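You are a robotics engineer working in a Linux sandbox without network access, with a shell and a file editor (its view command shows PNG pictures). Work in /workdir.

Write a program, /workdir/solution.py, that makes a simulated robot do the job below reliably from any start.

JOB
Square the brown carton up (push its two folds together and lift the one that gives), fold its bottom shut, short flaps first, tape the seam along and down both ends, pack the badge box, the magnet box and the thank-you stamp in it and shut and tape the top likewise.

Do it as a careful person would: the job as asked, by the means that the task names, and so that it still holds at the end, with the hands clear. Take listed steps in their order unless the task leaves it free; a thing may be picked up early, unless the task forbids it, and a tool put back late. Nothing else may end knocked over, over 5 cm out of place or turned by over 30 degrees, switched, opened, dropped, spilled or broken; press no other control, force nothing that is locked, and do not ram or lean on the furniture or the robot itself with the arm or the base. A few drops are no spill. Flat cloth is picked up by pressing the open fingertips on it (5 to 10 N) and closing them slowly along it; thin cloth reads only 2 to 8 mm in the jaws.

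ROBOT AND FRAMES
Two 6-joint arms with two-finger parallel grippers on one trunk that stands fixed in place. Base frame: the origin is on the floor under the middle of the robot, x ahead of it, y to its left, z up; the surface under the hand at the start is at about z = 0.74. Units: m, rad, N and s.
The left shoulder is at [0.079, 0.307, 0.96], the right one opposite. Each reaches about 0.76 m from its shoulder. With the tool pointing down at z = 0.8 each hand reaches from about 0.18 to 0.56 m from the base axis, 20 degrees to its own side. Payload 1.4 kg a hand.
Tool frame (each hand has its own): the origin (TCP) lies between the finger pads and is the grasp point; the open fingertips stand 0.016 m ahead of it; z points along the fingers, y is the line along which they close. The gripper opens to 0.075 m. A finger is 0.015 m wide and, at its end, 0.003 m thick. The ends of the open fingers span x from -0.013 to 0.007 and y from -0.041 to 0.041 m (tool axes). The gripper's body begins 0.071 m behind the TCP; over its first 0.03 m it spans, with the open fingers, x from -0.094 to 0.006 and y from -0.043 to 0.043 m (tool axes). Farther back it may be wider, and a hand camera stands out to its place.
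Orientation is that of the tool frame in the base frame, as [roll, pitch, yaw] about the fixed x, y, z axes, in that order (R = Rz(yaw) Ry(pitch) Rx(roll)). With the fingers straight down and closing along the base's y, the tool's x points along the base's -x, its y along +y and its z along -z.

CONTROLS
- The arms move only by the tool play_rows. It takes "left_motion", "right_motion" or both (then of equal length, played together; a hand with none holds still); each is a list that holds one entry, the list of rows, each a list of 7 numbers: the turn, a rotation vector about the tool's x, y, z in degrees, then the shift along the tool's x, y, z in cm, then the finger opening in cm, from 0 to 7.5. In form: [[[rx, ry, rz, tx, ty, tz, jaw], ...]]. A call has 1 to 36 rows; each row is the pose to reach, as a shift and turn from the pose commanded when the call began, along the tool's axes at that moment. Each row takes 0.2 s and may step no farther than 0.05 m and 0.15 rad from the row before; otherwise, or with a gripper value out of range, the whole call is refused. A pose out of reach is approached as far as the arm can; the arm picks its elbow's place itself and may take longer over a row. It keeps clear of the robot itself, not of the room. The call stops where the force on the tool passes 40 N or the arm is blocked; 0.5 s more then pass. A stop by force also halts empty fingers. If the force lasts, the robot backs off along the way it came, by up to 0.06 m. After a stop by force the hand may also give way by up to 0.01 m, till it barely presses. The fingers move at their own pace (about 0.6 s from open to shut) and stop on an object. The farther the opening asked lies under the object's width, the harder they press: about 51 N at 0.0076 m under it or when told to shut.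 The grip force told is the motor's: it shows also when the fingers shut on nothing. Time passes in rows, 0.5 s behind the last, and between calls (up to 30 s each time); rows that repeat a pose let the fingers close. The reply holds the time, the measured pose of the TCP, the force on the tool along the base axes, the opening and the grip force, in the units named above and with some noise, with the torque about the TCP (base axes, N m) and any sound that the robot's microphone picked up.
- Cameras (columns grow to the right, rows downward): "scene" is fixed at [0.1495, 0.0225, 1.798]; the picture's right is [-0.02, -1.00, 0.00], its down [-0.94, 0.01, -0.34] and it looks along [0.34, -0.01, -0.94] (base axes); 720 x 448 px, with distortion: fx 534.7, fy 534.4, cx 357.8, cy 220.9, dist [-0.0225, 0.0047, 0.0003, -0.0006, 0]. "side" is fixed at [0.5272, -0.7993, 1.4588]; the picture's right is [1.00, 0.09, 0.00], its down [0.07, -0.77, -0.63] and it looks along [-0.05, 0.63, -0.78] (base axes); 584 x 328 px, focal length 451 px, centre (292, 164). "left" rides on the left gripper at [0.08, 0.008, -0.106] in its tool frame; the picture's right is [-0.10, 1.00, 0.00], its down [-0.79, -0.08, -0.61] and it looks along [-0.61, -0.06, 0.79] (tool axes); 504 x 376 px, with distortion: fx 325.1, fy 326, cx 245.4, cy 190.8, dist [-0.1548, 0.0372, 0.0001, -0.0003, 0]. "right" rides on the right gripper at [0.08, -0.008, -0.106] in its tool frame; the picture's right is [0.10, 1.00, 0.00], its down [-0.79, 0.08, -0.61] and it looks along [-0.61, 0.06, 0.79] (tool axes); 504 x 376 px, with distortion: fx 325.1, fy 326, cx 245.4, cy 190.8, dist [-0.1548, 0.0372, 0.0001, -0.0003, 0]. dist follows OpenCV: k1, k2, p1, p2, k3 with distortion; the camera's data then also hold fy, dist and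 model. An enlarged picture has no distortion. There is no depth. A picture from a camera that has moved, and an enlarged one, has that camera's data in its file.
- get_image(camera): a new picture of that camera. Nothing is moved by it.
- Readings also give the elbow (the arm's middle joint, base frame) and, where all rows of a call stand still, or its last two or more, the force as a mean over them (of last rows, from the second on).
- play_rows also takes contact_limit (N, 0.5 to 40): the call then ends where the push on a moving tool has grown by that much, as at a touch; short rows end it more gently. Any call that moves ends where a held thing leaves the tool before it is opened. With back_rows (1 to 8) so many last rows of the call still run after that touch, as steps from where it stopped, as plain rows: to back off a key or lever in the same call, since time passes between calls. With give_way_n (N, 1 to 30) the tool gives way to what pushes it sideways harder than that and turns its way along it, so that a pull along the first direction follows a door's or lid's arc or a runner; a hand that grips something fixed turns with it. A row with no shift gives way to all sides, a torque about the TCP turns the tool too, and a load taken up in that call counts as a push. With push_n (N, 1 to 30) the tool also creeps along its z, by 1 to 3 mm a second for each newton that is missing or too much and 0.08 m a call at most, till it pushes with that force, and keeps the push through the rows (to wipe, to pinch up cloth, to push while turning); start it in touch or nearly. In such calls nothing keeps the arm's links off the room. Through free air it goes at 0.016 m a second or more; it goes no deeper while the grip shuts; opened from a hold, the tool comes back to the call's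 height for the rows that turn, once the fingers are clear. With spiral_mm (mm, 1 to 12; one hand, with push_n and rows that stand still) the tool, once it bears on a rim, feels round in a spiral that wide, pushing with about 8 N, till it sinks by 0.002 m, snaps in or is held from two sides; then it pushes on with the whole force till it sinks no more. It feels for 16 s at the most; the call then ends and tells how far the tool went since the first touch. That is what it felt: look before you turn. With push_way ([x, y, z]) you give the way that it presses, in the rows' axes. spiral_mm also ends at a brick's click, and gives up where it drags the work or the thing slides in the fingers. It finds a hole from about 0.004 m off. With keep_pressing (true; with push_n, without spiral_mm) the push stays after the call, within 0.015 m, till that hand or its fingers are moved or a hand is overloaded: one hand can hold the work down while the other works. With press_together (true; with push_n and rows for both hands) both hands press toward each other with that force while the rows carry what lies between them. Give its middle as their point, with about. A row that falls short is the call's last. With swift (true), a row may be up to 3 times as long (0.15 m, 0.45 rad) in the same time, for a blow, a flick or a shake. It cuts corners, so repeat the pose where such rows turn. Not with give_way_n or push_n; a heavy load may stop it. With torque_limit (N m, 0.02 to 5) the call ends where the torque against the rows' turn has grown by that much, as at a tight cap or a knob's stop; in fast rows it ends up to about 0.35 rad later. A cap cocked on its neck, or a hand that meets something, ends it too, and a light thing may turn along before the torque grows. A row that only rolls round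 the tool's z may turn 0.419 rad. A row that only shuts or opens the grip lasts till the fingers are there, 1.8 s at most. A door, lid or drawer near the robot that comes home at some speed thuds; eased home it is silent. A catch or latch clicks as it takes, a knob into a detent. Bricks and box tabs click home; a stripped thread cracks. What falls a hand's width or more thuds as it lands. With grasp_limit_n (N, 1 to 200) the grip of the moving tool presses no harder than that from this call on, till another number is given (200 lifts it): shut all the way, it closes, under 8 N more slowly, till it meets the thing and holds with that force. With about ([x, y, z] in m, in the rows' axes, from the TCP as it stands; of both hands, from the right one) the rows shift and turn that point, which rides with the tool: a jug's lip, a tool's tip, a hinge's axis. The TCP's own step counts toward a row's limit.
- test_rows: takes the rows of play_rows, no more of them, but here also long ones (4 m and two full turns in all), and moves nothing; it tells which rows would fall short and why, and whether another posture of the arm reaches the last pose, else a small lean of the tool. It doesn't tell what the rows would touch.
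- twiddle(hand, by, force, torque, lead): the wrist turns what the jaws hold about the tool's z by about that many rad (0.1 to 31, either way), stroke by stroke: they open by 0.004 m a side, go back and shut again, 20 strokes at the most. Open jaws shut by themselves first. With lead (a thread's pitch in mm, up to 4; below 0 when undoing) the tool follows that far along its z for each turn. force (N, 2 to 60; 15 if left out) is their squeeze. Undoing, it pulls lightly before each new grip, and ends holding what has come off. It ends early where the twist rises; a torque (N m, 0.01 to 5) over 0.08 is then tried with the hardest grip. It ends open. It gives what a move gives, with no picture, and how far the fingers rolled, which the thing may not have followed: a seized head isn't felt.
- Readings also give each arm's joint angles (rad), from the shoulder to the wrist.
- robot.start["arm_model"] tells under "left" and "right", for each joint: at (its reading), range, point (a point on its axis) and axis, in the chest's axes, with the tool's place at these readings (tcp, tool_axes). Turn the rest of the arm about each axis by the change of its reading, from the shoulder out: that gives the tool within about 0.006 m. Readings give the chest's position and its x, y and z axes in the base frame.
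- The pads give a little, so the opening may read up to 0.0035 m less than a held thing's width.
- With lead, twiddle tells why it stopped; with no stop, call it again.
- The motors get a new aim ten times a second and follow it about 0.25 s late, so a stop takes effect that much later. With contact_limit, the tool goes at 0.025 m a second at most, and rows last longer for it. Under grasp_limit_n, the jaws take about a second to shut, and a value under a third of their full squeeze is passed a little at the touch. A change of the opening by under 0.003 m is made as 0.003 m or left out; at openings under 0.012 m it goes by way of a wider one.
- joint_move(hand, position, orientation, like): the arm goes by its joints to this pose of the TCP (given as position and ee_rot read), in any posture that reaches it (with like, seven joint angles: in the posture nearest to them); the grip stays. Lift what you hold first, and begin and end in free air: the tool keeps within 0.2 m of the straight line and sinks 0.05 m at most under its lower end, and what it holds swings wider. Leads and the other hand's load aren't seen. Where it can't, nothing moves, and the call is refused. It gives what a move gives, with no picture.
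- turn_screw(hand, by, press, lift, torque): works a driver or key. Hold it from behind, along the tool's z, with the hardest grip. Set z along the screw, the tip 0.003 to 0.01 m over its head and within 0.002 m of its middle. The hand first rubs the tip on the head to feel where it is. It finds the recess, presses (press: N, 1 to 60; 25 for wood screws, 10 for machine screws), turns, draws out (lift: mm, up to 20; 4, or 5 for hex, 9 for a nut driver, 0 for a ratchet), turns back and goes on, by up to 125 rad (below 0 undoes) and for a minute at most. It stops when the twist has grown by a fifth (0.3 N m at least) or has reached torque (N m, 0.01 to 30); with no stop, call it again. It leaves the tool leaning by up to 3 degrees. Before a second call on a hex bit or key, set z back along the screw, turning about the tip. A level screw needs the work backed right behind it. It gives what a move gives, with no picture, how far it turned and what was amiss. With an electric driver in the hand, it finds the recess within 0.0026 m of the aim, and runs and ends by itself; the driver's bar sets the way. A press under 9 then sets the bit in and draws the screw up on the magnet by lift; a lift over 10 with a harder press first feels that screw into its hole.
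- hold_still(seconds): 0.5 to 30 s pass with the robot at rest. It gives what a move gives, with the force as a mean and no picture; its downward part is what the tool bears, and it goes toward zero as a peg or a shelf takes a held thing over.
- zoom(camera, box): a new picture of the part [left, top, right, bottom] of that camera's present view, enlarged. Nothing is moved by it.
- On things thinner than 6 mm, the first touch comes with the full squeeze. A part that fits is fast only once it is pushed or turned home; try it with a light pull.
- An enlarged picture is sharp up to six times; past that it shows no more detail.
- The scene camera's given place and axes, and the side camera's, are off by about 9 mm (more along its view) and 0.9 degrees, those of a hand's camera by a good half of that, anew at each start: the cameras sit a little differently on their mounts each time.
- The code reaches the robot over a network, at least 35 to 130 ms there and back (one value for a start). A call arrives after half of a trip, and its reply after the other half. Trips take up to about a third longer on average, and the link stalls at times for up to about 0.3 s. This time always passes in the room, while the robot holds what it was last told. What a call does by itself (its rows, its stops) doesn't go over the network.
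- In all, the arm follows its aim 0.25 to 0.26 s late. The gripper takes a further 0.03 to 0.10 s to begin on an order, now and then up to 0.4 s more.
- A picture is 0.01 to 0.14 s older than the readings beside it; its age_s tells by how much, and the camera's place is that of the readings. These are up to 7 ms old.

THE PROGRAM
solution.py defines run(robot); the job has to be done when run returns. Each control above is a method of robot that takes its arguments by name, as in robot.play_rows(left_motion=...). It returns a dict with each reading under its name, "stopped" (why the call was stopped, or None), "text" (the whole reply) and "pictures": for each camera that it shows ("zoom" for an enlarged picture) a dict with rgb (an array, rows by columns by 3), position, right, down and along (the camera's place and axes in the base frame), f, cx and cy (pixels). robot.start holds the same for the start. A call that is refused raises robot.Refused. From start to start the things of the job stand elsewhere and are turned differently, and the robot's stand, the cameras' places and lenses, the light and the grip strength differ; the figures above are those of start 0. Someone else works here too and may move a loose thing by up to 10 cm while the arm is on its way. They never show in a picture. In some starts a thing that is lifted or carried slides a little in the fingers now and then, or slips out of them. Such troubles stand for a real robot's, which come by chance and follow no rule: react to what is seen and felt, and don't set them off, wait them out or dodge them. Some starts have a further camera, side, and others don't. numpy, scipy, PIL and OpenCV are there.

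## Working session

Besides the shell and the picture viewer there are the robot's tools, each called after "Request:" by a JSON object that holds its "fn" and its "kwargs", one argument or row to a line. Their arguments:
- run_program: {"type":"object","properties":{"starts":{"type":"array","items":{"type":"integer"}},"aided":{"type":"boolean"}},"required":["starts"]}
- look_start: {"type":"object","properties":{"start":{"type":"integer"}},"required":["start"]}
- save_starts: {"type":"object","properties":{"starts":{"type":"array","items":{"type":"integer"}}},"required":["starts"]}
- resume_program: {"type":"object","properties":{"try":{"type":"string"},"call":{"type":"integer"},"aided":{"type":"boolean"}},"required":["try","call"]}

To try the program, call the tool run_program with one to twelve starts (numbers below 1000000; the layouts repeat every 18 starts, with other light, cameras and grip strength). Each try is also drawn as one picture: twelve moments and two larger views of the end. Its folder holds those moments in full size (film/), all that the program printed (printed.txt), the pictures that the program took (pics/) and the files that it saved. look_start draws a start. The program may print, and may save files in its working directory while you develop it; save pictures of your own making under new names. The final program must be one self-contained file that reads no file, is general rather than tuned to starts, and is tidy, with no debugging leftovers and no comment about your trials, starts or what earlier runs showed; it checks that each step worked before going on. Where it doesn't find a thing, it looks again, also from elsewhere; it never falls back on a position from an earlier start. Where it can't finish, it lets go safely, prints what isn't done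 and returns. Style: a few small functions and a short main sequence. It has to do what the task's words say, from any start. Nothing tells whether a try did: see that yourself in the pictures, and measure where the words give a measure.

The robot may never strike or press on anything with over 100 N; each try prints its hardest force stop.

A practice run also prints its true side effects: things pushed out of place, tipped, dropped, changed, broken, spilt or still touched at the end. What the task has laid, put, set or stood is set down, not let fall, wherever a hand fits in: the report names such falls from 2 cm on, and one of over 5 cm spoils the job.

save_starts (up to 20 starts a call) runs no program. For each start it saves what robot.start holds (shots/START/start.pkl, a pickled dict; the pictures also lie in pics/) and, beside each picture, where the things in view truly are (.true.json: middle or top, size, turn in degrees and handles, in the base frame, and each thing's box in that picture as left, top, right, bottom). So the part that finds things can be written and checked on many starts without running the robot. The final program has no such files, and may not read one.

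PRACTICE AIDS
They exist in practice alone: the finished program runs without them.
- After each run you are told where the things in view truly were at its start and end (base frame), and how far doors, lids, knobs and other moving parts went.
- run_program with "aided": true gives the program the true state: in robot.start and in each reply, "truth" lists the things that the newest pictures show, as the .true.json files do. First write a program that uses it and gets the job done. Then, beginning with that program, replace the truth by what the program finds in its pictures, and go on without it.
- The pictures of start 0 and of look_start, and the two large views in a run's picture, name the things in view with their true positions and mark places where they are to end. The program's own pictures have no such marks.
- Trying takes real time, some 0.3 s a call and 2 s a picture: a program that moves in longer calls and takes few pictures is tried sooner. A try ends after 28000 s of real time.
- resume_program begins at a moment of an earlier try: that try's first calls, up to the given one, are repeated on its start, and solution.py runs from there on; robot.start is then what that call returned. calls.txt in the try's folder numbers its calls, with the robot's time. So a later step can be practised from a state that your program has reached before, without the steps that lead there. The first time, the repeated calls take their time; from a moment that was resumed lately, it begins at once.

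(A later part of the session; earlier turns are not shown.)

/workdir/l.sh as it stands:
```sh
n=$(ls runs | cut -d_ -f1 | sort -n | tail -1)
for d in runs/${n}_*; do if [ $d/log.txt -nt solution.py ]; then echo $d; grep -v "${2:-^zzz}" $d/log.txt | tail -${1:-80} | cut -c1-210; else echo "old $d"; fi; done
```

Request:
{"fn": "resume_program", "kwargs": {
  "try": "058_start5",
  "call": 148,
  "aided": true
}}

```text
start 5: the program ran to its end; ended at 304 s after 41 calls; force stops 0; side effects: none; picture: runs/061_start5/film.png
truly, at the start (base frame, m): badge box middle [0.568, 0.063, 0.755], turned -179.0 degrees; brown carton inside top [0.39, -0.209, 0.818], turned -117.0 degrees; magnet box middle [0.428, 0.013, 0.757], turned 23.0 degrees; thank-you stamp middle [0.595, -0.097, 0.752], turned -149.0 degrees; brown carton back wall middle [0.362, -0.363, 0.751], turned to 178.0 degrees (shut 90.0, open 0.0); brown carton back bottom flap middle [0.283, -0.323, 0.751], turned to 0.0 degrees (shut 90.0, open 0.0); brown carton right wall middle [0.346, -0.395, 0.744], turned to 2.0 degrees (shut 90.0, open 0.0); brown carton right bottom flap middle [0.27, -0.356, 0.744], turned to -0.0 degrees (shut 90.0, open 0.0); brown carton back top flap middle [0.441, -0.403, 0.751], turned to 0.0 degrees (shut 90.0, open 0.0); brown carton right top flap middle [0.421, -0.433, 0.744], turned to -0.0 degrees (shut 90.0, open 0.0); brown carton front bottom flap middle [0.35, -0.189, 0.742], turned to 0.0 degrees (shut 90.0, open 0.0); brown carton left wall middle [0.446, -0.198, 0.748], turned to 2.0 degrees (shut 90.0, open 0.0); brown carton left bottom flap middle [0.37, -0.16, 0.748], turned to 0.0 degrees (shut 90.0, open 0.0); brown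 carton front top flap middle [0.509, -0.27, 0.742], turned to 0.0 degrees (shut 90.0, open 0.0); brown carton left top flap middle [0.521, -0.237, 0.748], turned to 0.0 degrees (shut 90.0, open 0.0); teal tape gun middle [0.556, -0.662, 0.769], turned 19.0 degrees
truly, at the end (base frame, m): brown carton middle [0.342, 0.013, 0.866], turned -164.0 degrees; badge box middle [0.388, 0.323, 0.755], turned 180.0 degrees; brown carton inside top [0.363, -0.061, 0.911], turned -164.0 degrees; magnet box middle [0.283, 0.323, 0.757], turned 12.0 degrees; thank-you stamp middle [0.487, 0.32, 0.752], turned -179.0 degrees; brown carton back bottom flap middle [0.381, -0.14, 0.955], turned to -5.3 degrees (shut 90.0, open 0.0); brown carton right bottom flap middle [0.253, -0.093, 0.951], turned to -0.0 degrees (shut 90.0, open 0.0); brown carton back wall middle [0.38, -0.136, 0.866], turned to 91.9 degrees (shut 90.0, open 0.0); brown carton right wall middle [0.254, -0.093, 0.866], turned to 88.1 degrees (shut 90.0, open 0.0); brown carton back top flap middle [0.38, -0.136, 0.778], turned to 0.5 degrees (shut 90.0, open 0.0); brown carton front bottom flap middle [0.342, 0.012, 0.955], turned to 0.1 degrees (shut 90.0, open 0.0); brown carton left bottom flap middle [0.468, -0.031, 0.951], turned to 0.3 degrees (shut 90.0, open 0.0); brown carton left wall middle [0.468, -0.031, 0.866], turned to 88.1 degrees (shut 90.0, open 0.0)
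truly, parts that move: brown carton back wall turns from 90 (shut) to 0 (open) degrees: 178 at the start, 45 to 178 on the way, 91.9 at the end; brown carton back bottom flap turns from 90 (shut) to 0 (open) degrees: 0 at the start, -22.9 to 0 on the way, -5.3 at the end; brown carton right wall turns from 90 (shut) to 0 (open) degrees: 2 at the start, 2 to 135 on the way, 88.1 at the end; brown carton right bottom flap turns from 90 (shut) to 0 (open) degrees: -0 at the start, -0 to -0 on the way, -0 at the end; brown carton back top flap turns from 90 (shut) to 0 (open) degrees: 0 at the start, -0.4 to 0.7 on the way, 0.5 at the end; brown carton right top flap turns from 90 (shut) to 0 (open) degrees: -0 at the start, -0 to -0 on the way, 0 at the end; brown carton front bottom flap turns from 90 (shut) to 0 (open) degrees: 0 at the start, 0 to 0.1 on the way, 0.1 at the end; brown carton left wall turns from 90 (shut) to 0 (open) degrees: 2 at the start, 2 to 135 on the way, 88.1 at the end
```

```bash
cd /workdir; ./l.sh 400 " pic "
```

```text
runs/061_start5
== stand #148 239s C[400 -9 818] el0 az89 W90 B0/0/0/0 T0/0/0/0
  lying [399.4 -11.1  -0.3  88.8] 0.85 [0.12, 0.33, 0.64, 0.85, 0.85] true C[400 -9 818] el0 az89 W90 B0/0/0/0 T0/0/0/0
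#150 244s stand |r[256 -27 1030] e[-3 -3 1]1d F[1 0 1] g60 C[400 -9 818] el0 az89 W90 B0/0/0/0 T0/0/0/0
#151 247s stand |r[303 -5 906] e[-1 -1 -3]1d F[-1 -2 1] g60 C[400 -9 818] el0 az89 W90 B0/0/0/0 T0/0/0/0
#152 248s stand |r[309 2 919] e[4 6 10]2d F[-1 -1 3] g3 C[410 -6 820] el-1 az89 W90 B0/0/0/-23 T0/0/1/0
#153 253s stand |r[321 -75 1025] e[-67 68 43]60d F[-1 -1 -2] g2 C[307 -72 892] el-57 az63 W87 B0/0/0/-8 T0/0/1/0
#154 257s stand |r[382 -145 977] e[-3 -4 -4]2d F[-1 0 0] g2 C[353 -61 876] el-88 az17 W87 B0/0/0/-9 T0/0/1/0
  hang C[354 -60 876] el-88 az16 W87 B0/0/0/-9 T0/0/1/0
#156 258s set_down |r[383 -143 977] e[-2 -2 -3]1d F[-1 0 0] g2 C[355 -58 876] el-87 az16 W87 B0/0/0/-9 T0/0/1/0
#157 261s set_down |r[384 -126 971] e[2 5 11]2d F[-1 -2 5] g2 C[362 -51 866] el-90 az16 W88 B0/0/0/-2 T0/0/1/0
#158 262s set_down |r[385 -128 970] e[3 4 11]2d F[1 0 10] g2 C[363 -52 866] el-90 az16 W88 B0/0/0/-2 T0/0/1/0
#159 263s set_down |r[386 -129 970] e[3 3 10]2d F[-1 1 15] g2 C[363 -53 866] el-90 az16 W88 B0/0/0/-2 T0/0/1/1
#160 264s set_down |r[377 -143 937] e[-5 -10 -22]5d F[0 0 1] g30 C[363 -53 866] el-90 az16 W88 B0/0/0/-6 T0/0/1/1
#161 265s set_down |r[392 -137 1001] e[10 -4 -9]2d F[-2 -1 -2] g30 C[363 -53 866] el-90 az16 W88 B0/0/0/-6 T0/0/1/1
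== bring_to_work_place #161 265s C[363 -53 866] el-90 az16 W88 B0/0/0/-6 T0/0/1/1
#162 268s rest C[363 -53 866] el-90 az16 W88 B0/0/0/-6 T0/0/1/1
  box [363 -56] [16 88 0 1 1 2 -6] 0.82 0.93 true C[363 -53 866] el-90 az16 W88 B0/0/0/-6 T0/0/1/1
== again #163 268s C[363 -53 866] el-90 az16 W88 B0/0/0/-6 T0/0/1/1
  box [363 -56] [16 88 0 1 5 2 -6] 0.8 0.91 true C[363 -53 866] el-90 az16 W88 B0/0/0/-6 T0/0/1/1
#165 271s bring_to_work_place |r[391 -132 1027] e[0 1 -3]1d F[-2 -1 -2] g50 C[363 -53 866] el-90 az16 W88 B0/0/0/-6 T0/0/1/1
#166 273s bring_to_work_place |r[391 -132 957] e[0 1 -2]1d F[3 0 1] g50 C[363 -53 866] el-90 az16 W88 B0/0/0/-6 T0/0/1/1
#167 274s bring_to_work_place |r[392 -132 957] e[1 1 -2]0d F[3 1 1] g2 C[364 -55 866] el-90 az16 W88 B0/0/0/-6 T0/0/1/1
#168 276s bring_to_work_place |r[393 -138 975] e[1 -1 -6]1d F[0 0 -3] g2 C[363 -56 887] el-88 az16 W88 B0/0/0/-9 T0/0/1/1
  hang C[361 -57 886] el-88 az16 W88 B0/0/0/-9 T0/0/1/1
#170 277s set_down |r[393 -107 975] e[-4 -2 -6]2d F[-2 -2 -2] g2 C[377 -24 887] el-88 az6 W88 B0/0/0/-9 T0/0/1/1
#171 280s set_down |r[396 -94 959] e[-1 2 0]1d F[-3 -2 -1] g2 C[384 -19 868] el-89 az4 W88 B0/0/0/-2 T0/0/1/0
#172 281s set_down |r[396 -95 959] e[-1 1 -1]0d F[-3 -3 -1] g2 C[384 -19 867] el-89 az4 W88 B0/0/0/-1 T0/0/1/0
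#173 282s set_down |r[398 -99 958] e[1 -2 -1]1d F[-2 -2 -2] g30 C[385 -21 866] el-90 az4 W88 B0/0/0/-5 T0/0/1/0
#174 284s set_down |r[403 -96 1013] e[5 0 3]2d F[-3 -2 -2] g30 C[385 -21 866] el-90 az4 W88 B0/0/0/-5 T0/0/1/0
#175 286s rest C[385 -21 866] el-90 az4 W88 B0/0/0/-5 T0/0/1/0
  box [384 -24] [5 88 0 1 0 2 -6] 0.8 0.96 true C[385 -21 866] el-90 az4 W88 B0/0/0/-5 T0/0/1/0
  box [384 -24] [5 88 0 1 0 2 -6] 0.8 0.95 true C[385 -21 866] el-90 az4 W88 B0/0/0/-5 T0/0/1/0
#178 289s bring_to_work_place |r[395 -102 1026] e[-1 2 -4]1d F[-3 -1 -2] g50 C[385 -21 866] el-90 az4 W88 B0/0/0/-5 T0/0/1/0
#179 291s bring_to_work_place |r[395 -104 956] e[-2 0 -3]1d F[4 2 1] g50 C[385 -21 866] el-90 az4 W88 B0/0/0/-5 T0/0/1/0
#180 292s bring_to_work_place |r[395 -104 957] e[-1 1 -3]1d F[3 2 2] g2 C[385 -23 866] el-90 az4 W88 B0/0/0/-6 T0/0/1/0
#181 294s bring_to_work_place |r[395 -111 972] e[-1 -3 -8]1d F[0 1 -3] g2 C[384 -26 885] el-89 az4 W88 B0/0/0/-9 T0/0/1/0
  hang C[382 -27 884] el-88 az4 W88 B0/0/0/-9 T0/0/1/0
#183 295s set_down |r[384 -144 977] e[-1 -3 -4]2d F[3 2 0] g2 C[358 -61 890] el-88 az14 W88 B0/0/0/-9 T0/0/1/0
#184 298s set_down |r[379 -129 959] e[-2 3 0]1d F[-2 -1 0] g2 C[355 -57 868] el-89 az16 W88 B0/0/0/-2 T0/0/1/0
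#185 299s set_down |r[382 -131 959] e[0 1 -1]1d F[-3 -1 -2] g2 C[356 -58 868] el-89 az16 W88 B0/0/0/-2 T0/0/1/0
#186 300s set_down |r[384 -135 959] e[2 -3 -1]1d F[-1 -1 1] g30 C[357 -61 866] el-90 az16 W88 B0/0/0/-5 T0/0/1/0
#187 302s set_down |r[385 -134 1010] e[3 -2 0]1d F[-3 -1 -2] g30 C[357 -61 866] el-90 az16 W88 B0/0/0/-5 T0/0/1/0
#188 304s rest C[357 -61 866] el-90 az16 W88 B0/0/0/-5 T0/0/1/0
  box [356 -64] [16 88 0 0 0 2 -5] 0.75 0.96 true C[357 -61 866] el-90 az16 W88 B0/0/0/-5 T0/0/1/0
== end #189 304s C[357 -61 866] el-90 az16 W88 B0/0/0/-5 T0/0/1/0
```

```bash
cd /workdir; for i in 12 13 14 15 16 17 18 19 20; do echo "--- e$i"; cat dev/e$i.py | cut -c1-260; done | head -120
```

```text
--- e12
def run(robot):
    g=Rig(robot); T=g.T; g.pic('side')
    N=np.zeros(3)
    l=g.aim['left']+(0,g.push['left']); r=g.aim['right']+(0,g.push['right']); u=Y
    def rel():
        g.play({'left':[(l[0],l[1],0,N)]*2,'right':[(r[0]-0.05*u+0.008*Z,r[1],0,N),(r[0]-0.14*u-0.02*Z,r[1])]},step=0.015,hold=3); log('  released',g.r['time'],angles(T),T['c right wall']['pivot'])
    def back():
        g.play({'left':[(l[0],l[1],0,N),l],'right':[(r[0]-0.05*u+0.005*Z,r[1],0,N),r]},step=0.015,hold=2); log('held',g.r['time'],angles(T),T['c right wall']['pivot'])
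    for n in (1,1,2,4):
        for i in range(n): g.note(robot.hold_still(seconds=30))
        log('held',g.r['time'],angles(T)); rel()
        if n==4: g.note(robot.hold_still(seconds=30)); log('  later',angles(T))
        else: back()
    g.save()
--- e13
def run(robot):
    g=Rig(robot); T=g.T; g.pic('side')
    N=np.zeros(3)
    def geo():
        a=-unit(T['c back wall']['axis']); a[2]=0; u=np.cross(Z,a); H2=np.array(T['c right wall']['pivot']); H2[2]=0.743; return u,H2,T['c left wall']['now']
    u,H2,th0=geo(); RL=frame(-Z*np.cos(.7)-u*np.sin(.7),u)
    def cage(th,F,back=0):
        t=th*D2R; o=-u*np.cos(t/2)+Z*np.sin(t/2); c=H2+0.15*(-u*np.cos(t)+Z*np.sin(t))+0.003*o
        R=frame(-o,u); return (c+o*(0.016+back-0.015/np.tan(t/2)),R,3.0,wr(F,R))
    def say(s): g.show(s,['right']); log('    ',angles(T),T['c right wall']['pivot'])
    l=H2+0.228*u+0.004*Z; tip=lambda p,R:p-0.016*R[:,2]
    g.play({'right':[cage(th0,N,0.07),cage(th0,N,0.02),cage(th0,N)],'left':[(tip(l+0.02*Z+0.01*u,RL),RL,0,N),(tip(l,RL),RL),(tip(l,RL),RL)]},step=0.015,hold=1); say('on')
    g.play({'right':[cage(th,-2*Z+1.5*u) for th in np.arange(th0,106,5)]},step=0.015,hold=1); say('105'); g.pic('side')
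    g.play({'left':[(g.aim['left'][0]+0.10*u+0.05*Z,RL,0,N),(g.aim['left'][0]+0.30*u+0.15*Z,RL)],'right':[cage(105,-7*Z)]*2},step=0.03); say('left away')
    for tgt in (135,150,165):
        u,H2,th0=geo(); 
        g.play({'right':[cage(th,-5*Z) for th in np.r_[np.arange(th0,tgt,5),tgt]]},step=0.02,hold=2); say('max'); g.pic('side')
        g.play({'right':[cage(th,-1*Z) for th in np.arange(tgt,95,-5)]+[cage(95,N,0.06)]},step=0.02,hold=4); say('released')
        u,H2,th0=geo()
        g.play({'right':[cage(th0,N,0.03),cage(th0,N)]+[cage(th,-5*Z+1*u) for th in np.arange(th0,116,5)]},step=0.02,hold=1); say('again')
    g.save()
--- e14
def run(robot):
    g=Rig(robot); T=g.T; g.pic('side')
    N=np.zeros(3)
    a=-unit(T['c back wall']['axis']); a[2]=0; u=np.cross(Z,a); H2=np.array(T['c right wall']['pivot']); H2[2]=0.743
    tip=lambda p,R:p-0.014*R[:,2]
    def st(lam,eps,F=2.0,back=0):
        l_,e=lam*D2R,eps*D2R; w=u*np.sin(l_)+Z*np.cos(l_); n=u*np.cos(l_)-Z*np.sin(l_)
        l=H2+0.22*(u*np.cos(e)+Z*np.sin(e))+0.008*w+(0.006+back)*n; r=H2+0.138*w-(0.006+back)*n; d=unit(l-r)
        RL=frame(-Z*np.cos(.87)-u*np.sin(.87)+0.3*a,u); RR=frame(-Z+0.15*u+0.15*a,u)
        return (tip(l,RL),RL,0,wr(-F*d+0.5*Z*(eps>0),RL)),(tip(r,RR),RR,0,wr(F*d,RR))
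    def mv(L,**k):
        P=[st(*x) for x in L]; g.play({'left':[p[0] for p in P],'right':[p[1] for p in P]},step=0.012,hold=2,**k); g.show(str(L[-1])); log('    ',angles(T),T['c right wall']['pivot'],T['c back wall']['pivot'],T['c left wall']['pivot'])
    mv([(0,0),(8,0),(16,0)])
    for top in (30,45,58):
        mv([(16,e) for e in np.r_[np.arange(5,top,5),top]]); g.pic('side')
        mv([(16,e,1.5) for e in np.arange(top,0,-5)]+[(16,0,1)])
        mv([(8,0,0),(0,0,0),(-10,0,0,0.01),(-25,0,0,0.02)])
        mv([(-10,0,0),(0,0,1),(8,0),(16,0)])
    g.save()
--- e15
def run(robot):
    g=Rig(robot); home(g); g.pic('scene'); park(g); arrange(g); square(g); g.save()
--- e16
def run(robot):
    g=Rig(robot); B=Box(g,0.917); shorts(g,B); g.save()
--- e17
def run(robot):
    g=Rig(robot); shorts(g,Box(g,0.917)); B=Box(g,0.917); longs(g,B); g.save()
--- e18
def run(robot):
    g=Rig(robot); B=Box(g,0.917); h='right'; R=hold_frame(B,58,55)
    g.play({'left':[fing(B.at(-0.052,0,0.008),R,-14*Z,7.5)]},hold=2); g.show('hold'); B=Box(g,0.917)
    gun=take_gun(g); g.play({h:[gun.wp(B.at(0.12,-0.2,0.05),-B.u,40)]},joint=True,turn=0.1); g.pic('scene'); K=Roll(g,gun,B); U=np.array([1.,0,0])
    K.go([(0.16,0,0.035)],48,step=0.03,gain=0); g.pic('right'); g.pic('scene'); K.go([(0.15,0,-0.045)],50,step=0.02,gain=0); K.go([(0.14,0,-0.045)],50); K.go([(0.135,0,-0.045)],50); g.pic('right'); g.pic('scene')
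    K.go([(0.122,0,-0.045)],50,U,-3*U); K.go([(0.122,0,-0.045)],50,U,-3*U)
    for z in(-0.03,-0.015,0): K.go([(0.122,0,z)],50,U,-3*U+2*Z)
    for a in(0.6,1.2):
        n=np.array([np.cos(a),0,np.sin(a)]); K.go([0.1105*U+0.0115*n],50,n,-3*n+2*np.cross(n,Y))
    for u in(0.1,0.085,0.07): K.go([(u,0,0.0115)],50,Z,-5*Z-2*U)
    g.pic('right'); g.zoom_at('scene',B.at(0.07,0,0),0.2); cstate(g); g.save()
--- e19
def run(robot):
    g=Rig(robot); B=Box(g,0.917); gun=Gun(g); t=-B.u; h='right'
    def wp(u,z,F=N0,al=50): return gun.wp(B.at(u,0.006,z),t,al,F)
    def see(tag,p=B.at(-0.09,0,-0.01)):
        g.zoom_at('scene',p,0.2); g.zoom_at('side',p,0.16); cstate(g); gun.say(tag)
    g.play({'left':[(g.aim['left'][0]+0.02*Z+0.02*B.v,g.aim['left'][1],None,N0)]}); g.by('left',0.1*B.v+0.02*Z); cstate(g)
    g.go('left',*look_pose('left',B.at(0.1,0,-0.01),-B.v-0.55*B.u-0.5*Z,0.22),joint=True,hold=2); g.pic('left'); g.show('look')
    R=hold_frame(B,80,50)
    g.play({'left':[fing(B.at(0,0.12,0.06),R,N0,7.5)]},joint=True); g.play({'left':[fing(B.at(0,0.058,0.01),R,N0,7.5),fing(B.at(0,0.058,0.004),R,-16*Z,7.5)]},rows_min=3,hold=1); g.show('press')
    g.play({h:[wp(0.035,0.0115,-8*Z+3*t),wp(-0.1105,0.0115,-8*Z+3*t)]},step=0.008,hold=1); see('near end')
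    g.play({h:[wp(-0.1105-0.0115*np.sin(a),0.0115*np.cos(a),-6*(t*np.sin(a)+Z*np.cos(a))+3*(t*np.cos(a)-Z*np.sin(a))) for a in(0.5,1.0,1.57)]},step=0.005,rows_min=2,hold=1); see('corner')
    g.play({h:[wp(-0.122,-0.05,-5*t-3*Z)]},step=0.005,hold=1); see('down')
    for al in(58,66,74):
        g.play({h:[wp(-0.122,-0.05,-6*t-3*Z,al)]},turn=0.03,hold=1); see(f'al {al}')
    g.play({h:[wp(-0.15,-0.05,N0,70)]},step=0.005,hold=1); see('off')
    g.save()
--- e20
def run(robot):
    g=Rig(robot); longs(g,Box(g,0.917)); g.save()
```

```bash
cd /workdir; for r in runs/0{28,29,30,31,32,33,34,35,36,37,38,39,40,41,42,43}_*; do echo "$r $(grep -c . $r/log.txt) $(sed -n '/^def longs/,/^def /p' $r/solution.py | md5sum | cut -c1-4) $(tail -2 $r/solution.py | tr '\n' ' ' | cut -c1-150)"; done
```

```text
runs/028_start1 14 d41d  RESUME=b'\x80\x04\x95\x19)\x00\x00\x00\x00\x00\x00}\x94(\x8c\x05truth\x94]\x94(}\x94(\x8c\x04name\x94\x8c\x0cbrown carton\x94\x8c\x06centre\x94]\x94(
runs/029_start1 18 d41d  RESUME=b'\x80\x04\x95\x19)\x00\x00\x00\x00\x00\x00}\x94(\x8c\x05truth\x94]\x94(}\x94(\x8c\x04name\x94\x8c\x0cbrown carton\x94\x8c\x06centre\x94]\x94(
runs/030_start1 2 d41d             r=robot.test_rows(right_motion=[rows]); out.append((y,z,tau,yaw,xs,r['text']))     log(out[0][-1]); log(out[5][-1]); pickle.dump(out,open(
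runs/031_start1 3 d41d         p=g.pic('left'); g.show(str(k))     g.save() 
runs/032_start1 5 d41d  RESUME=b'\x80\x04\x95\x19)\x00\x00\x00\x00\x00\x00}\x94(\x8c\x05truth\x94]\x94(}\x94(\x8c\x04name\x94\x8c\x0cbrown carton\x94\x8c\x06centre\x94]\x94(
runs/033_start1 9 d41d             line+=' | '+(f'{xs[int(m[1])-1]+float(m[3]):.3f} {m[2][-12:] if "meet" in m[2] else m[2][:7]}' if m else 'ok')         log(line) 
runs/034_start1 15 d41d  RESUME=b'\x80\x04\x95\x19)\x00\x00\x00\x00\x00\x00}\x94(\x8c\x05truth\x94]\x94(}\x94(\x8c\x04name\x94\x8c\x0cbrown carton\x94\x8c\x06centre\x94]\x94(
runs/035_start1 13 d41d  RESUME=b'\x80\x04\x95\xf7*\x00\x00\x00\x00\x00\x00}\x94(\x8c\x05truth\x94]\x94(}\x94(\x8c\x04name\x94\x8c\x0cbrown carton\x94\x8c\x06centre\x94]\x94(
runs/036_start1 19 d08d  RESUME=b'\x80\x04\x95\xf7*\x00\x00\x00\x00\x00\x00}\x94(\x8c\x05truth\x94]\x94(}\x94(\x8c\x04name\x94\x8c\x0cbrown carton\x94\x8c\x06centre\x94]\x94(
runs/037_start1 20 d08d  RESUME=b'\x80\x04\x95\xf7*\x00\x00\x00\x00\x00\x00}\x94(\x8c\x05truth\x94]\x94(}\x94(\x8c\x04name\x94\x8c\x0cbrown carton\x94\x8c\x06centre\x94]\x94(
runs/038_start1 16 e7e5  RESUME=b'\x80\x04\x95V,\x00\x00\x00\x00\x00\x00}\x94(\x8c\x05truth\x94]\x94(}\x94(\x8c\x04name\x94\x8c\x0cbrown carton\x94\x8c\x06centre\x94]\x94(G?\
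runs/039_start1 19 e7e5  RESUME=b'\x80\x04\x95\xf7*\x00\x00\x00\x00\x00\x00}\x94(\x8c\x05truth\x94]\x94(}\x94(\x8c\x04name\x94\x8c\x0cbrown carton\x94\x8c\x06centre\x94]\x94(
runs/040_start1 20 e7e5  RESUME=b'\x80\x04\x95\xfd*\x00\x00\x00\x00\x00\x00}\x94(\x8c\x05truth\x94]\x94(}\x94(\x8c\x04name\x94\x8c\x0cbrown carton\x94\x8c\x06centre\x94]\x94(
runs/041_start1 27 e7e5  RESUME=b'\x80\x04\x95\xf9+\x00\x00\x00\x00\x00\x00}\x94(\x8c\x05truth\x94]\x94(}\x94(\x8c\x04name\x94\x8c\x0cbrown carton\x94\x8c\x06centre\x94]\x94(
runs/042_start1 19 34ec  RESUME=b'\x80\x04\x95\xfd*\x00\x00\x00\x00\x00\x00}\x94(\x8c\x05truth\x94]\x94(}\x94(\x8c\x04name\x94\x8c\x0cbrown carton\x94\x8c\x06centre\x94]\x94(
runs/043_start1 29 d6e4  RESUME=b'\x80\x04\x95\x19)\x00\x00\x00\x00\x00\x00}\x94(\x8c\x05truth\x94]\x94(}\x94(\x8c\x04name\x94\x8c\x0cbrown carton\x94\x8c\x06centre\x94]\x94(
```

```bash
cd /workdir; for r in 036 038 039; do echo == $r; cut -c1-200 runs/${r}_start1/log.txt | tail -12; done; sed -n '/^def longs/,/^def /p' runs/039_start1/solution.py | cut -c1-250 | head -20
```

```text
== 036
   carton  [388.  50. 867.] a [-0. -0. -1.] u [0.89 0.45 0.  ] bB=-6 fB=-1 lB=10 rB=120 bT=0 fT=1 lT=0 rT=-0 bW=89 lW=91 rW=91
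   carton  [381.  50. 866.] a [-0. -0. -1.] u [0.86 0.52 0.  ] bB=-6 fB=-1 lB=10 rB=61 bT=1 fT=1 lT=0 rT=-0 bW=93 lW=87 rW=87
#98 far t=152.7 |l [ 298  358 1061] e[-2 -2  1][0 0 0] F[2 0 1] g0.0 |r [426  57 907] e[6 2 1][ 0 -2  0] F[-4 -4  0] g0.0
   carton  [382.  50. 868.] a [-0.01 -0.01 -1.  ] u [ 0.85  0.52 -0.01] bB=-6 fB=-1 lB=8 rB=61 bT=1 fT=1 lT=0 rT=-0 bW=93 lW=87 rW=87
  ?? unreachable right [0.4342 0.0608 1.0213] [0.763  0.972  0.2402 1.4913 1.6384 0.3112]
   carton  [384.  50. 866.] a [-0. -0. -1.] u [0.85 0.53 0.  ] bB=-6 fB=-1 lB=8 rB=61 bT=1 fT=1 lT=0 rT=-0 bW=93 lW=87 rW=87
[np.float64(0.43), np.float64(0.32), np.float64(0.64), np.float64(0.57), np.float64(0.88), np.float64(0.78)]
#106 30 t=160.3 |l [335 117 966] e[-13  16 -11][4 4 1] F[-3  6  4] g0.0 |r [422 -22 967] e[ 11 -16  -9][-4 -2 -2] F[ 3 -6  4] g0.0
   carton  [382.  54. 866.] a [-0. -0. -1.] u [0.84 0.54 0.  ] bB=-2 fB=2 lB=8 rB=61 bT=1 fT=0 lT=0 rT=-0 bW=94 lW=86 rW=86
#109 90 t=162.8 |l [336 104 924] e[-27  25 -11][5 7 1] F[-7 12 21] g0.0 |r [433 -30 928] e[ 36 -47  -6][-9 -6 -7] F[  6 -11  12] g0.0
   carton  [390.  42. 865.] a [-0. -0. -1.] u [0.84 0.55 0.  ] bB=-5 fB=-9 lB=8 rB=61 bT=11 fT=-12 lT=0 rT=-0 bW=93 lW=87 rW=87
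   carton  [378.  42. 871.] a [ 0.03 -0.04 -1.  ] u [0.83 0.56 0.  ] bB=-6 fB=1 lB=8 rB=61 bT=0 fT=1 lT=0 rT=0 bW=95 lW=85 rW=85
== 038
  ?? unreachable right [ 0.3852 -0.1206  0.9744] [ 0.2594  0.4959  1.2928  1.5599  0.8075 -1.8658]
#106 30 t=163.1 |l [278 -11 977] e[-6  7  3][ 2  0 -1] F[-9  8  6] g59.7 |r [ 409 -126  969] e[23 -5 -6][ 1 -5 -1] F[11 -6  3] g0.0
   carton  [378. -40. 866.] a [-0. -0. -1.] u [0.63 0.78 0.  ] bB=14 fB=15 lB=85 rB=79 bT=1 fT=-1 lT=0 rT=-0 bW=90 lW=90 rW=90
#109 60 t=164.9 |l [276  -5 954] e[-25  26  -2][ 8  5 -3] F[-10   8  12] g59.3 |r [ 411 -129  947] e[ 43 -21  -9][ -3 -10  -1] F[11 -8  4] g0.0
   carton  [378. -39. 866.] a [-0. -0. -1.] u [0.63 0.78 0.  ] bB=13 fB=17 lB=85 rB=79 bT=1 fT=-0 lT=0 rT=-0 bW=90 lW=90 rW=90
#112 90 t=167.2 |l [281  -2 935] e[-27  34   7][ 9  5 -2] F[-11   8  20] g59.3 |r [454 -82 928] e[ 50 -36  -1][ -4 -10  -4] F[  5 -11   6] g0.0
   carton  [388. -26. 866.] a [-0. -0. -1.] u [0.49 0.87 0.  ] bB=17 fB=18 lB=85 rB=80 bT=1 fT=-9 lT=0 rT=-0 bW=90 lW=90 rW=90
#115 slid t=169.7 |l [292 -32 932] e[-48  31   3][10  8 -6] F[-12   4  24] g59.3 |r [471 -69 926] e[ 67 -23  -2][ -2 -14  -3] F[ 7 -8  3] g0.0
   carton  [396. -32. 864.] a [ 0.02 -0.01 -1.  ] u [ 0.24  0.97 -0.  ] bB=22 fB=17 lB=85 rB=82 bT=9 fT=-21 lT=0 rT=-0 bW=90 lW=90 rW=90
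  ?? unreachable right [ 0.4354 -0.071   0.9888] [ 0.3512  0.7838  0.7706  1.7061  0.7925 -1.7395]
#119 held t=176.0 |l [306 -44 880] e[-33  19 -49][ 5 11 -2] F[0 0 1] g60.1 |r [ 298 -358 1060] e[-2  2  0][0 0 1] F[2 0 2] g0.0
   carton  [445. -57. 866.] a [-0. -0. -1.] u [0.04 1.   0.  ] bB=6 fB=7 lB=84 rB=80 bT=2 fT=-8 lT=-0 rT=1 bW=92 lW=88 rW=88
== 039
   carton  [376.  33. 866.] a [-0. -0. -1.] u [0.9  0.44 0.  ] bB=-6 fB=0 lB=98 rB=99 bT=1 fT=0 lT=0 rT=-0 bW=93 lW=87 rW=87
   carton  [376.  33. 866.] a [-0. -0. -1.] u [0.9  0.44 0.  ] bB=-6 fB=0 lB=98 rB=99 bT=1 fT=0 lT=0 rT=-0 bW=93 lW=87 rW=87
#99 30 t=153.8 |l [303  98 971] e[-3  8 -3][2 1 0] F[-6  9  6] g60.1 |r [356 -59 968] e[  3 -12  -6][-2  0 -1] F[ 4 -7  3] g0.0
   carton  [377.  30. 866.] a [-0. -0. -1.] u [0.92 0.4  0.  ] bB=21 fB=22 lB=93 rB=92 bT=1 fT=-1 lT=0 rT=-0 bW=93 lW=87 rW=87
#102 60 t=155.6 |l [310  78 952] e[-5  9 -4][3 1 0] F[-4  5 11] g60.1 |r [349 -41 953] e[  6 -13  -3][-2  0 -1] F[ 3 -8  8] g0.0
   carton  [378.  30. 866.] a [-0. -0. -1.] u [0.92 0.39 0.  ] bB=52 fB=74 lB=93 rB=92 bT=1 fT=-1 lT=0 rT=-0 bW=93 lW=87 rW=87
#105 90 t=157.9 |l [322  65 939] e[ 3  4 11][ 0 -2  1] F[-6  5 18] g60.1 |r [389  -6 930] e[-12 -17   1][-3  3 -2] F[-5 -7 11] g0.0
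   carton  [396.  24. 866.] a [-0. -0. -1.] u [0.9  0.44 0.  ] bB=90 fB=90 lB=90 rB=90 bT=9 fT=-10 lT=0 rT=-0 bW=89 lW=91 rW=91
#108 slid t=160.4 |l [331  13 938] e[ -5 -11  10][-1 -1 -3] F[-2 -2 15] g60.5 |r [400  11 928] e[-1 -1  0][0 1 0] F[-1  2  6] g0.0
   carton  [398.  19. 865.] a [-0.    0.01 -1.  ] u [0.9  0.44 0.  ] bB=90 fB=90 lB=90 rB=90 bT=12 fT=-5 lT=0 rT=-0 bW=89 lW=91 rW=91
#112 held t=164.7 |l [330  17 938] e[-6 -7 10][-1  0 -2] F[-3  0 18] g59.7 |r [ 300 -359 1062] e[0 1 2][ 0 -1  1] F[ 1 -2  1] g0.0
   carton  [395.  24. 866.] a [-0. -0. -1.] u [0.9  0.44 0.  ] bB=90 fB=90 lB=90 rB=90 bT=8 fT=-2 lT=0 rT=-0 bW=89 lW=91 rW=91
def longs(g,B,u0=-0.03,tau=0.33):
    RL=hold_frame(B); d=Rz(65*D2R)@B.u; RR=frame(lean(d,45),np.cross(Z,d))
    def both(phi,off=0.004,up=0,du=0,r=0.055):
        o={}
        for h,s in SIDE.items():
            p,n=on_flap(B,s*B.v,0.0735,0,phi,r,off); F=n*tau/r*min(1,phi/30)
            o[h]=fing(p+up*Z+(u0-0.021)*B.u,RL,F,6.0,-1) if s>0 else fing(p+up*Z+(u0-0.021+du)*B.u,RR,F)
        return o
    def st(t): g.show(t); cstate(g)
    two(g,[both(0,0.025,0.05)],joint=True,turn=0.14,step=0.045); two(g,[both(0,0.025)],hold=1)
    two(g,[both(f) for f in(0,15,30)],step=0.008,hold=1); st('30')
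    two(g,[both(45),both(60)],step=0.012,hold=1); st('60')
    two(g,[both(75,du=0.03),both(90,du=0.07)],step=0.012,hold=1); st('90')
    g.play({'left':[fing(B.at(u0,0.05,0.004),hold_frame(B,roll=10),-9*Z,6.0,1),fing(B.at(u0+0.021,0.021,0.004),hold_frame(B,roll=10),-8*Z,6.0,1),fing(B.at(u0,0,0.004),RL,-16*Z,6.0)]},step=0.012,hold=1); st('slid')
    g.by('right',0.06*Z-0.04*B.v); g.push['right']=np.zeros(6); home(g,['right']); st('held')
def take_gun(g,phi=40):
```

```bash
cd /workdir; cat dev/gun.py; for i in 21 22 23 24 25 26 27; do echo "--- e$i"; cat dev/e$i.py | cut -c1-330; done
```

```text
ROLLER=np.array([0.1415,-0.051,0])
def gun_grip(phi,gx=-0.07): return np.array([gx,-0.017,0]),frame(X*np.sin(phi*D2R)-Z*np.cos(phi*D2R),Y)
def gunpose(roller,t,al):
    al=al*D2R; xg=-np.sin(al)*Z-np.cos(al)*t; yg=np.cos(al)*Z-np.sin(al)*t; Rg=np.column_stack([xg,yg,np.cross(xg,yg)]); return np.array(roller)-Rg@ROLLER,Rg
def look_pose(h,p,along,d,up=Z,off=0.22):
    sg=1 if h=='right' else -1
    Ct=frame(np.array([-0.61,0.06*sg,0.79])-off*np.array([-0.79,0.08*sg,-0.61]),[-0.79,0.08*sg,-0.61]); best=None
    for roll in np.arange(-180,180,15):
        along=unit(along); R=rv(along*roll*D2R)@frame(along,-up)@Ct.T; P=np.array(p)-d*along-R@[0.08,-0.008*sg,-0.106]
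        m=min(ik(h,P,R)[1],0.3)-abs(roll)*0.0003
        if best is None or m>best[0]: best=(m,P,R)
    return best[1:]

class Gun:
    def __init__(s,g,phi=40,gx=-0.07):
        s.g=g; s.p,s.R=gun_grip(phi,gx); s.rol=s.R.T@(ROLLER-s.p); g.load['right']=(5.0,s.R.T@(np.array([0.008,0,0])-s.p))
    def wp(s,roller,t,al,F=np.zeros(3)):
        c,Rg=gunpose(roller,t,al); R=Rg@s.R; F=np.array(F,float)
        return (c+Rg@s.p,R,None,np.r_[F,np.cross(R@s.rol,F)])
    def roller(s):
        p,R=s.g.pose('right'); return p+R@s.rol
    def say(s,tag):
        g=s.g; g.show(tag,['right']); G=g.T['teal tape gun']; log('      rol',np.round(s.roller()*1000),'M',g.r['right_moment'],'true',G['centre'],G['foot_top_z'],G['yaw'],G['tilt'],'cart',g.T['c']['centre'],g.T['c']['yaw'],[k for k in g.T if 'tape' in k and 'gun' not in k])
--- e21
def run(robot):
    g=Rig(robot); B=Box(g,0.917); h='right'; R=hold_frame(B,58,55)
    g.play({'left':[fing(B.at(-0.052,0.008,0.008),R,-10*Z,7.5)]},hold=2); g.show('hold'); B=Box(g,0.917)
    g.play({'left':[fing(B.at(-0.052,0.004,0.008),R,-13*Z,7.5)]},hold=2); g.show('hold'); B=Box(g,0.917)
    gun=take_gun(g); g.play({h:[gun.wp(B.at(0.12,-0.2,0.05),-B.u,50)]},joint=True,turn=0.1); g.pic('scene'); K=Roll(g,gun,B); U=np.array([1.,0,0])
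    K.go([(0.16,0,0.035)],72,step=0.03,gain=0); g.pic('right'); g.pic('scene'); K.go([(0.15,0,-0.05)],82,step=0.02,gain=0); K.go([(0.14,0,-0.05)],82); K.go([(0.135,0,-0.05)],82); g.pic('right'); g.pic('scene')
    K.go([(0.122,0,-0.05)],82,U,-2*U); K.go([(0.122,0,-0.05)],82,U,-2*U)
    for z,al in((-0.04,80),(-0.03,77),(-0.02,72),(-0.01,66),(0,60)): K.go([(0.122,0,z)],al,U,-2*U+1*Z)
    for a in(0.6,1.2):
        n=np.array([np.cos(a),0,np.sin(a)]); K.go([0.1105*U+0.0115*n],55,n,-2*n+1*np.cross(n,Y))
    for u in(0.1,0.085,0.07): K.go([(u,0,0.0115)],50,Z,-4*Z-2*U)
    g.pic('right'); g.zoom_at('scene',B.at(0.07,0,0),0.2); g.zoom_at('side',B.at(0.07,0,0),0.25); cstate(g); g.save()
--- e22
def run(robot):
    g=Rig(robot); B=Box(g,0.917); h='right'; gun=Gun(g,35,-0.05); K=Roll(g,gun,B); U=np.array([1.,0,0])
    g.play({'left':[(g.aim['left'][0]+0.025*Z,g.aim['left'][1],None,N0)]}); g.by('left',0.1*B.v+0.01*Z); cstate(g)
    g.go('left',*look_pose('left',B.at(0.11,0,-0.02),-B.v-0.7*B.u-0.45*Z,0.2),joint=True,hold=2); g.pic('left'); g.show('look')
    R=hold_frame(B,85,50); B=Box(g,0.917); K.B=B; K.A=np.array([B.u,B.v,Z])
    g.play({'left':[fing(B.at(0,0.13,0.05),R,N0,7.5)]},joint=True); g.play({'left':[fing(B.at(0,0.064,0.02),R,N0,7.5),fing(B.at(0,0.064,0.004),R,-9*Z,7.5)]},rows_min=3,hold=1); g.show('press'); cstate(g)
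    for u in np.arange(0.05,-0.11,-0.015): K.go([(u,0,0.0115)],47,Z,-4*Z-2*U)
    g.pic('right'); cstate(g)
    for a in(0.0,0.5,1.0,1.4):
        n=np.array([-np.sin(a),0,np.cos(a)]); K.go([-0.1105*U+0.0115*n],45,n,-2*n+1*np.cross(n,Y))
    for z in(-0.01,-0.02,-0.03,-0.04,-0.05,-0.06): K.go([(-0.122,0,z)],42,U,2*U-1*Z)
    g.zoom_at('scene',B.at(-0.07,0,0),0.2); g.zoom_at('side',B.at(-0.07,0,0),0.25); cstate(g); g.save()
--- e23
def run(robot):
    g=Rig(robot); B=Box(g,0.917); h='right'; gun=Gun(g,35,-0.05); K=Roll(g,gun,B); U=np.array([1.,0,0])
    g.zoom_at('scene',B.at(0.0,0,0),0.22)
    g.play({'left':[(g.aim['left'][0]+0.025*Z,g.aim['left'][1],None,N0)]}); g.by('left',0.1*B.v+0.01*Z); cstate(g)
    g.go('left',*look_pose('left',B.at(-0.01,0,0),-B.v-0.3*B.u-1.0*Z,0.25),joint=True,hold=2); g.pic('left'); g.show('look'); g.zoom_at('scene',B.at(0.0,0,0),0.22); g.save()
--- e24
def run(robot):
    g=Rig(robot); B=Box(g,0.917); h='right'; gun=Gun(g,35,-0.05); K=Roll(g,gun,B); U=np.array([1.,0,0]); K.F=np.array([0.4,0.3,0])
    for u in(-0.08,-0.06,-0.04,-0.025): K.go([(u,0,0.0115)],47,Z,-3*Z)
    g.zoom_at('scene',B.at(0.0,0,0),0.22)
    for u,F in((-0.04,3),(-0.05,3),(-0.05,5),(-0.05,7),(-0.065,7),(-0.07,4),(-0.085,4),(-0.085,7),(-0.1,7),(-0.108,5)): K.go([(u,0,0.0115)],47,Z,-F*Z,tag=F)
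    g.zoom_at('scene',B.at(0.0,0,0),0.22)
    K.go([(-0.118,0,0.008)],45,Z,-2*Z); K.go([(-0.126,0,0.0)],43,None,N0); K.go([(-0.125,0,-0.01)],42,None,N0)
    for z in(-0.015,-0.025,-0.035,-0.045,-0.055): K.go([(-0.122,0,z)],42,U,3*U)
    g.zoom_at('scene',B.at(-0.07,0,0),0.2); g.zoom_at('side',B.at(-0.07,0,0),0.25); cstate(g); g.save()
--- e25
def run(robot):
    g=Rig(robot); B=Box(g,0.917); h='right'; gun=Gun(g,35,-0.05); K=Roll(g,gun,B); U=np.array([1.,0,0])
    R=hold_frame(B,85,50); g.play({'left':[g.aim['left']+(None,wr(-16*Z,R))]},rows_min=3)
    for F in(4,5,6,7): K.go([(-0.122,0,-0.02)],42,U,F*U,tag=F)
    for z in(-0.035,-0.05): K.go([(-0.122,0,z)],42,U,6*U)
    g.zoom_at('side',B.at(-0.1,0,-0.03),0.2)
    for al in(50,56,62,68): K.go([(-0.122,0,-0.05)],al,U,5*U,turn=0.03)
    g.zoom_at('side',B.at(-0.1,0,-0.03),0.2)
    K.F*=0
    for u,z in((-0.135,-0.05),(-0.15,-0.04),(-0.15,0),(-0.15,0.04),(-0.1,0.06)): K.go([(u,0,z)],55,gain=0); g.zoom_at('side',B.at(-0.1,0,-0.03),0.2)
    cstate(g); g.save()
--- e26
def run(robot):
    g=Rig(robot); B=Box(g,0.917); h='right'; gun=Gun(g,35,-0.05); K=Roll(g,gun,B); U=np.array([1.,0,0]); g.strict=False
    def test(tag,ex,v=0,F=7,u0=0.03):
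        K.ex=np.array(ex,float); z=0.0115+0.025*abs(np.sin(ex[0]*D2R))
        K.go([(u0,v,z+0.002)],47,Z,-1*Z,step=0.02,gain=0.3,tag='.'); K.go([(u0,v,z)],47,Z,-F*Z,tag=tag); K.go([(u0-0.04,v,z)],47,Z,-F*Z,tag=tag)
    test('base',(0,0,0)); K.go([(0.03,0,0.0115)],47,Z,-7*Z,tag='back')
    for y in(12,20,30,-12,-20): test(f'yaw{y}',(0,0,y))
    for t in(8,15,25,-8,-15,-25): test(f'tilt{t}',(t,0,0))
    for v in(-0.012,-0.018,-0.024,0.015,0.021): test(f'v{v}',(0,0,0),v)
    g.save()
--- e27
def run(robot):
    g=Rig(robot); g.strict=False; rng=np.random.default_rng(0)
    for h in HANDS: g.by(h,0.05*Z)
    home(g); g.pic('scene'); c,u=flat(g); g.zoom_at('scene',c,0.4)
    for h in HANDS:
        s=SIDE[h]; n=0; sh=np.array([0.06,0.3*s,0.96])
        while n<20:
            p=np.array([rng.uniform(0.22,0.5),c[1]+rng.uniform(-0.05,0.3)*s,rng.uniform(0.88,1.1)]); z=unit(c+rng.normal(0,0.06,3)*[1,1,0]-p+rng.normal(0,0.05,3))
            R=frame(z,rng.normal(0,1,3)); q,m=ik(h,p,R); cam=p+R@[0.08,0,-0.106]; al=R@[-0.61,0,0.79]; d=c-cam
            if m<0.1 or unit(d)@unit(al+0.3*R@[0.79,0,0.61])<0.93 or cam[2]<0.93 or np.linalg.norm(d)<0.27 or np.hypot(*(p-sh)[:2])<0.2: continue
            try: g.jump(h,p,R)
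            except robot.Refused: continue
            n+=1; g.note(robot.hold_still(seconds=0.5)); g.pic(h)
        g.jump(h,np.array([0.3,0.36*s,1.06]),frame(lean(X,25),Y))
    g.save()
```

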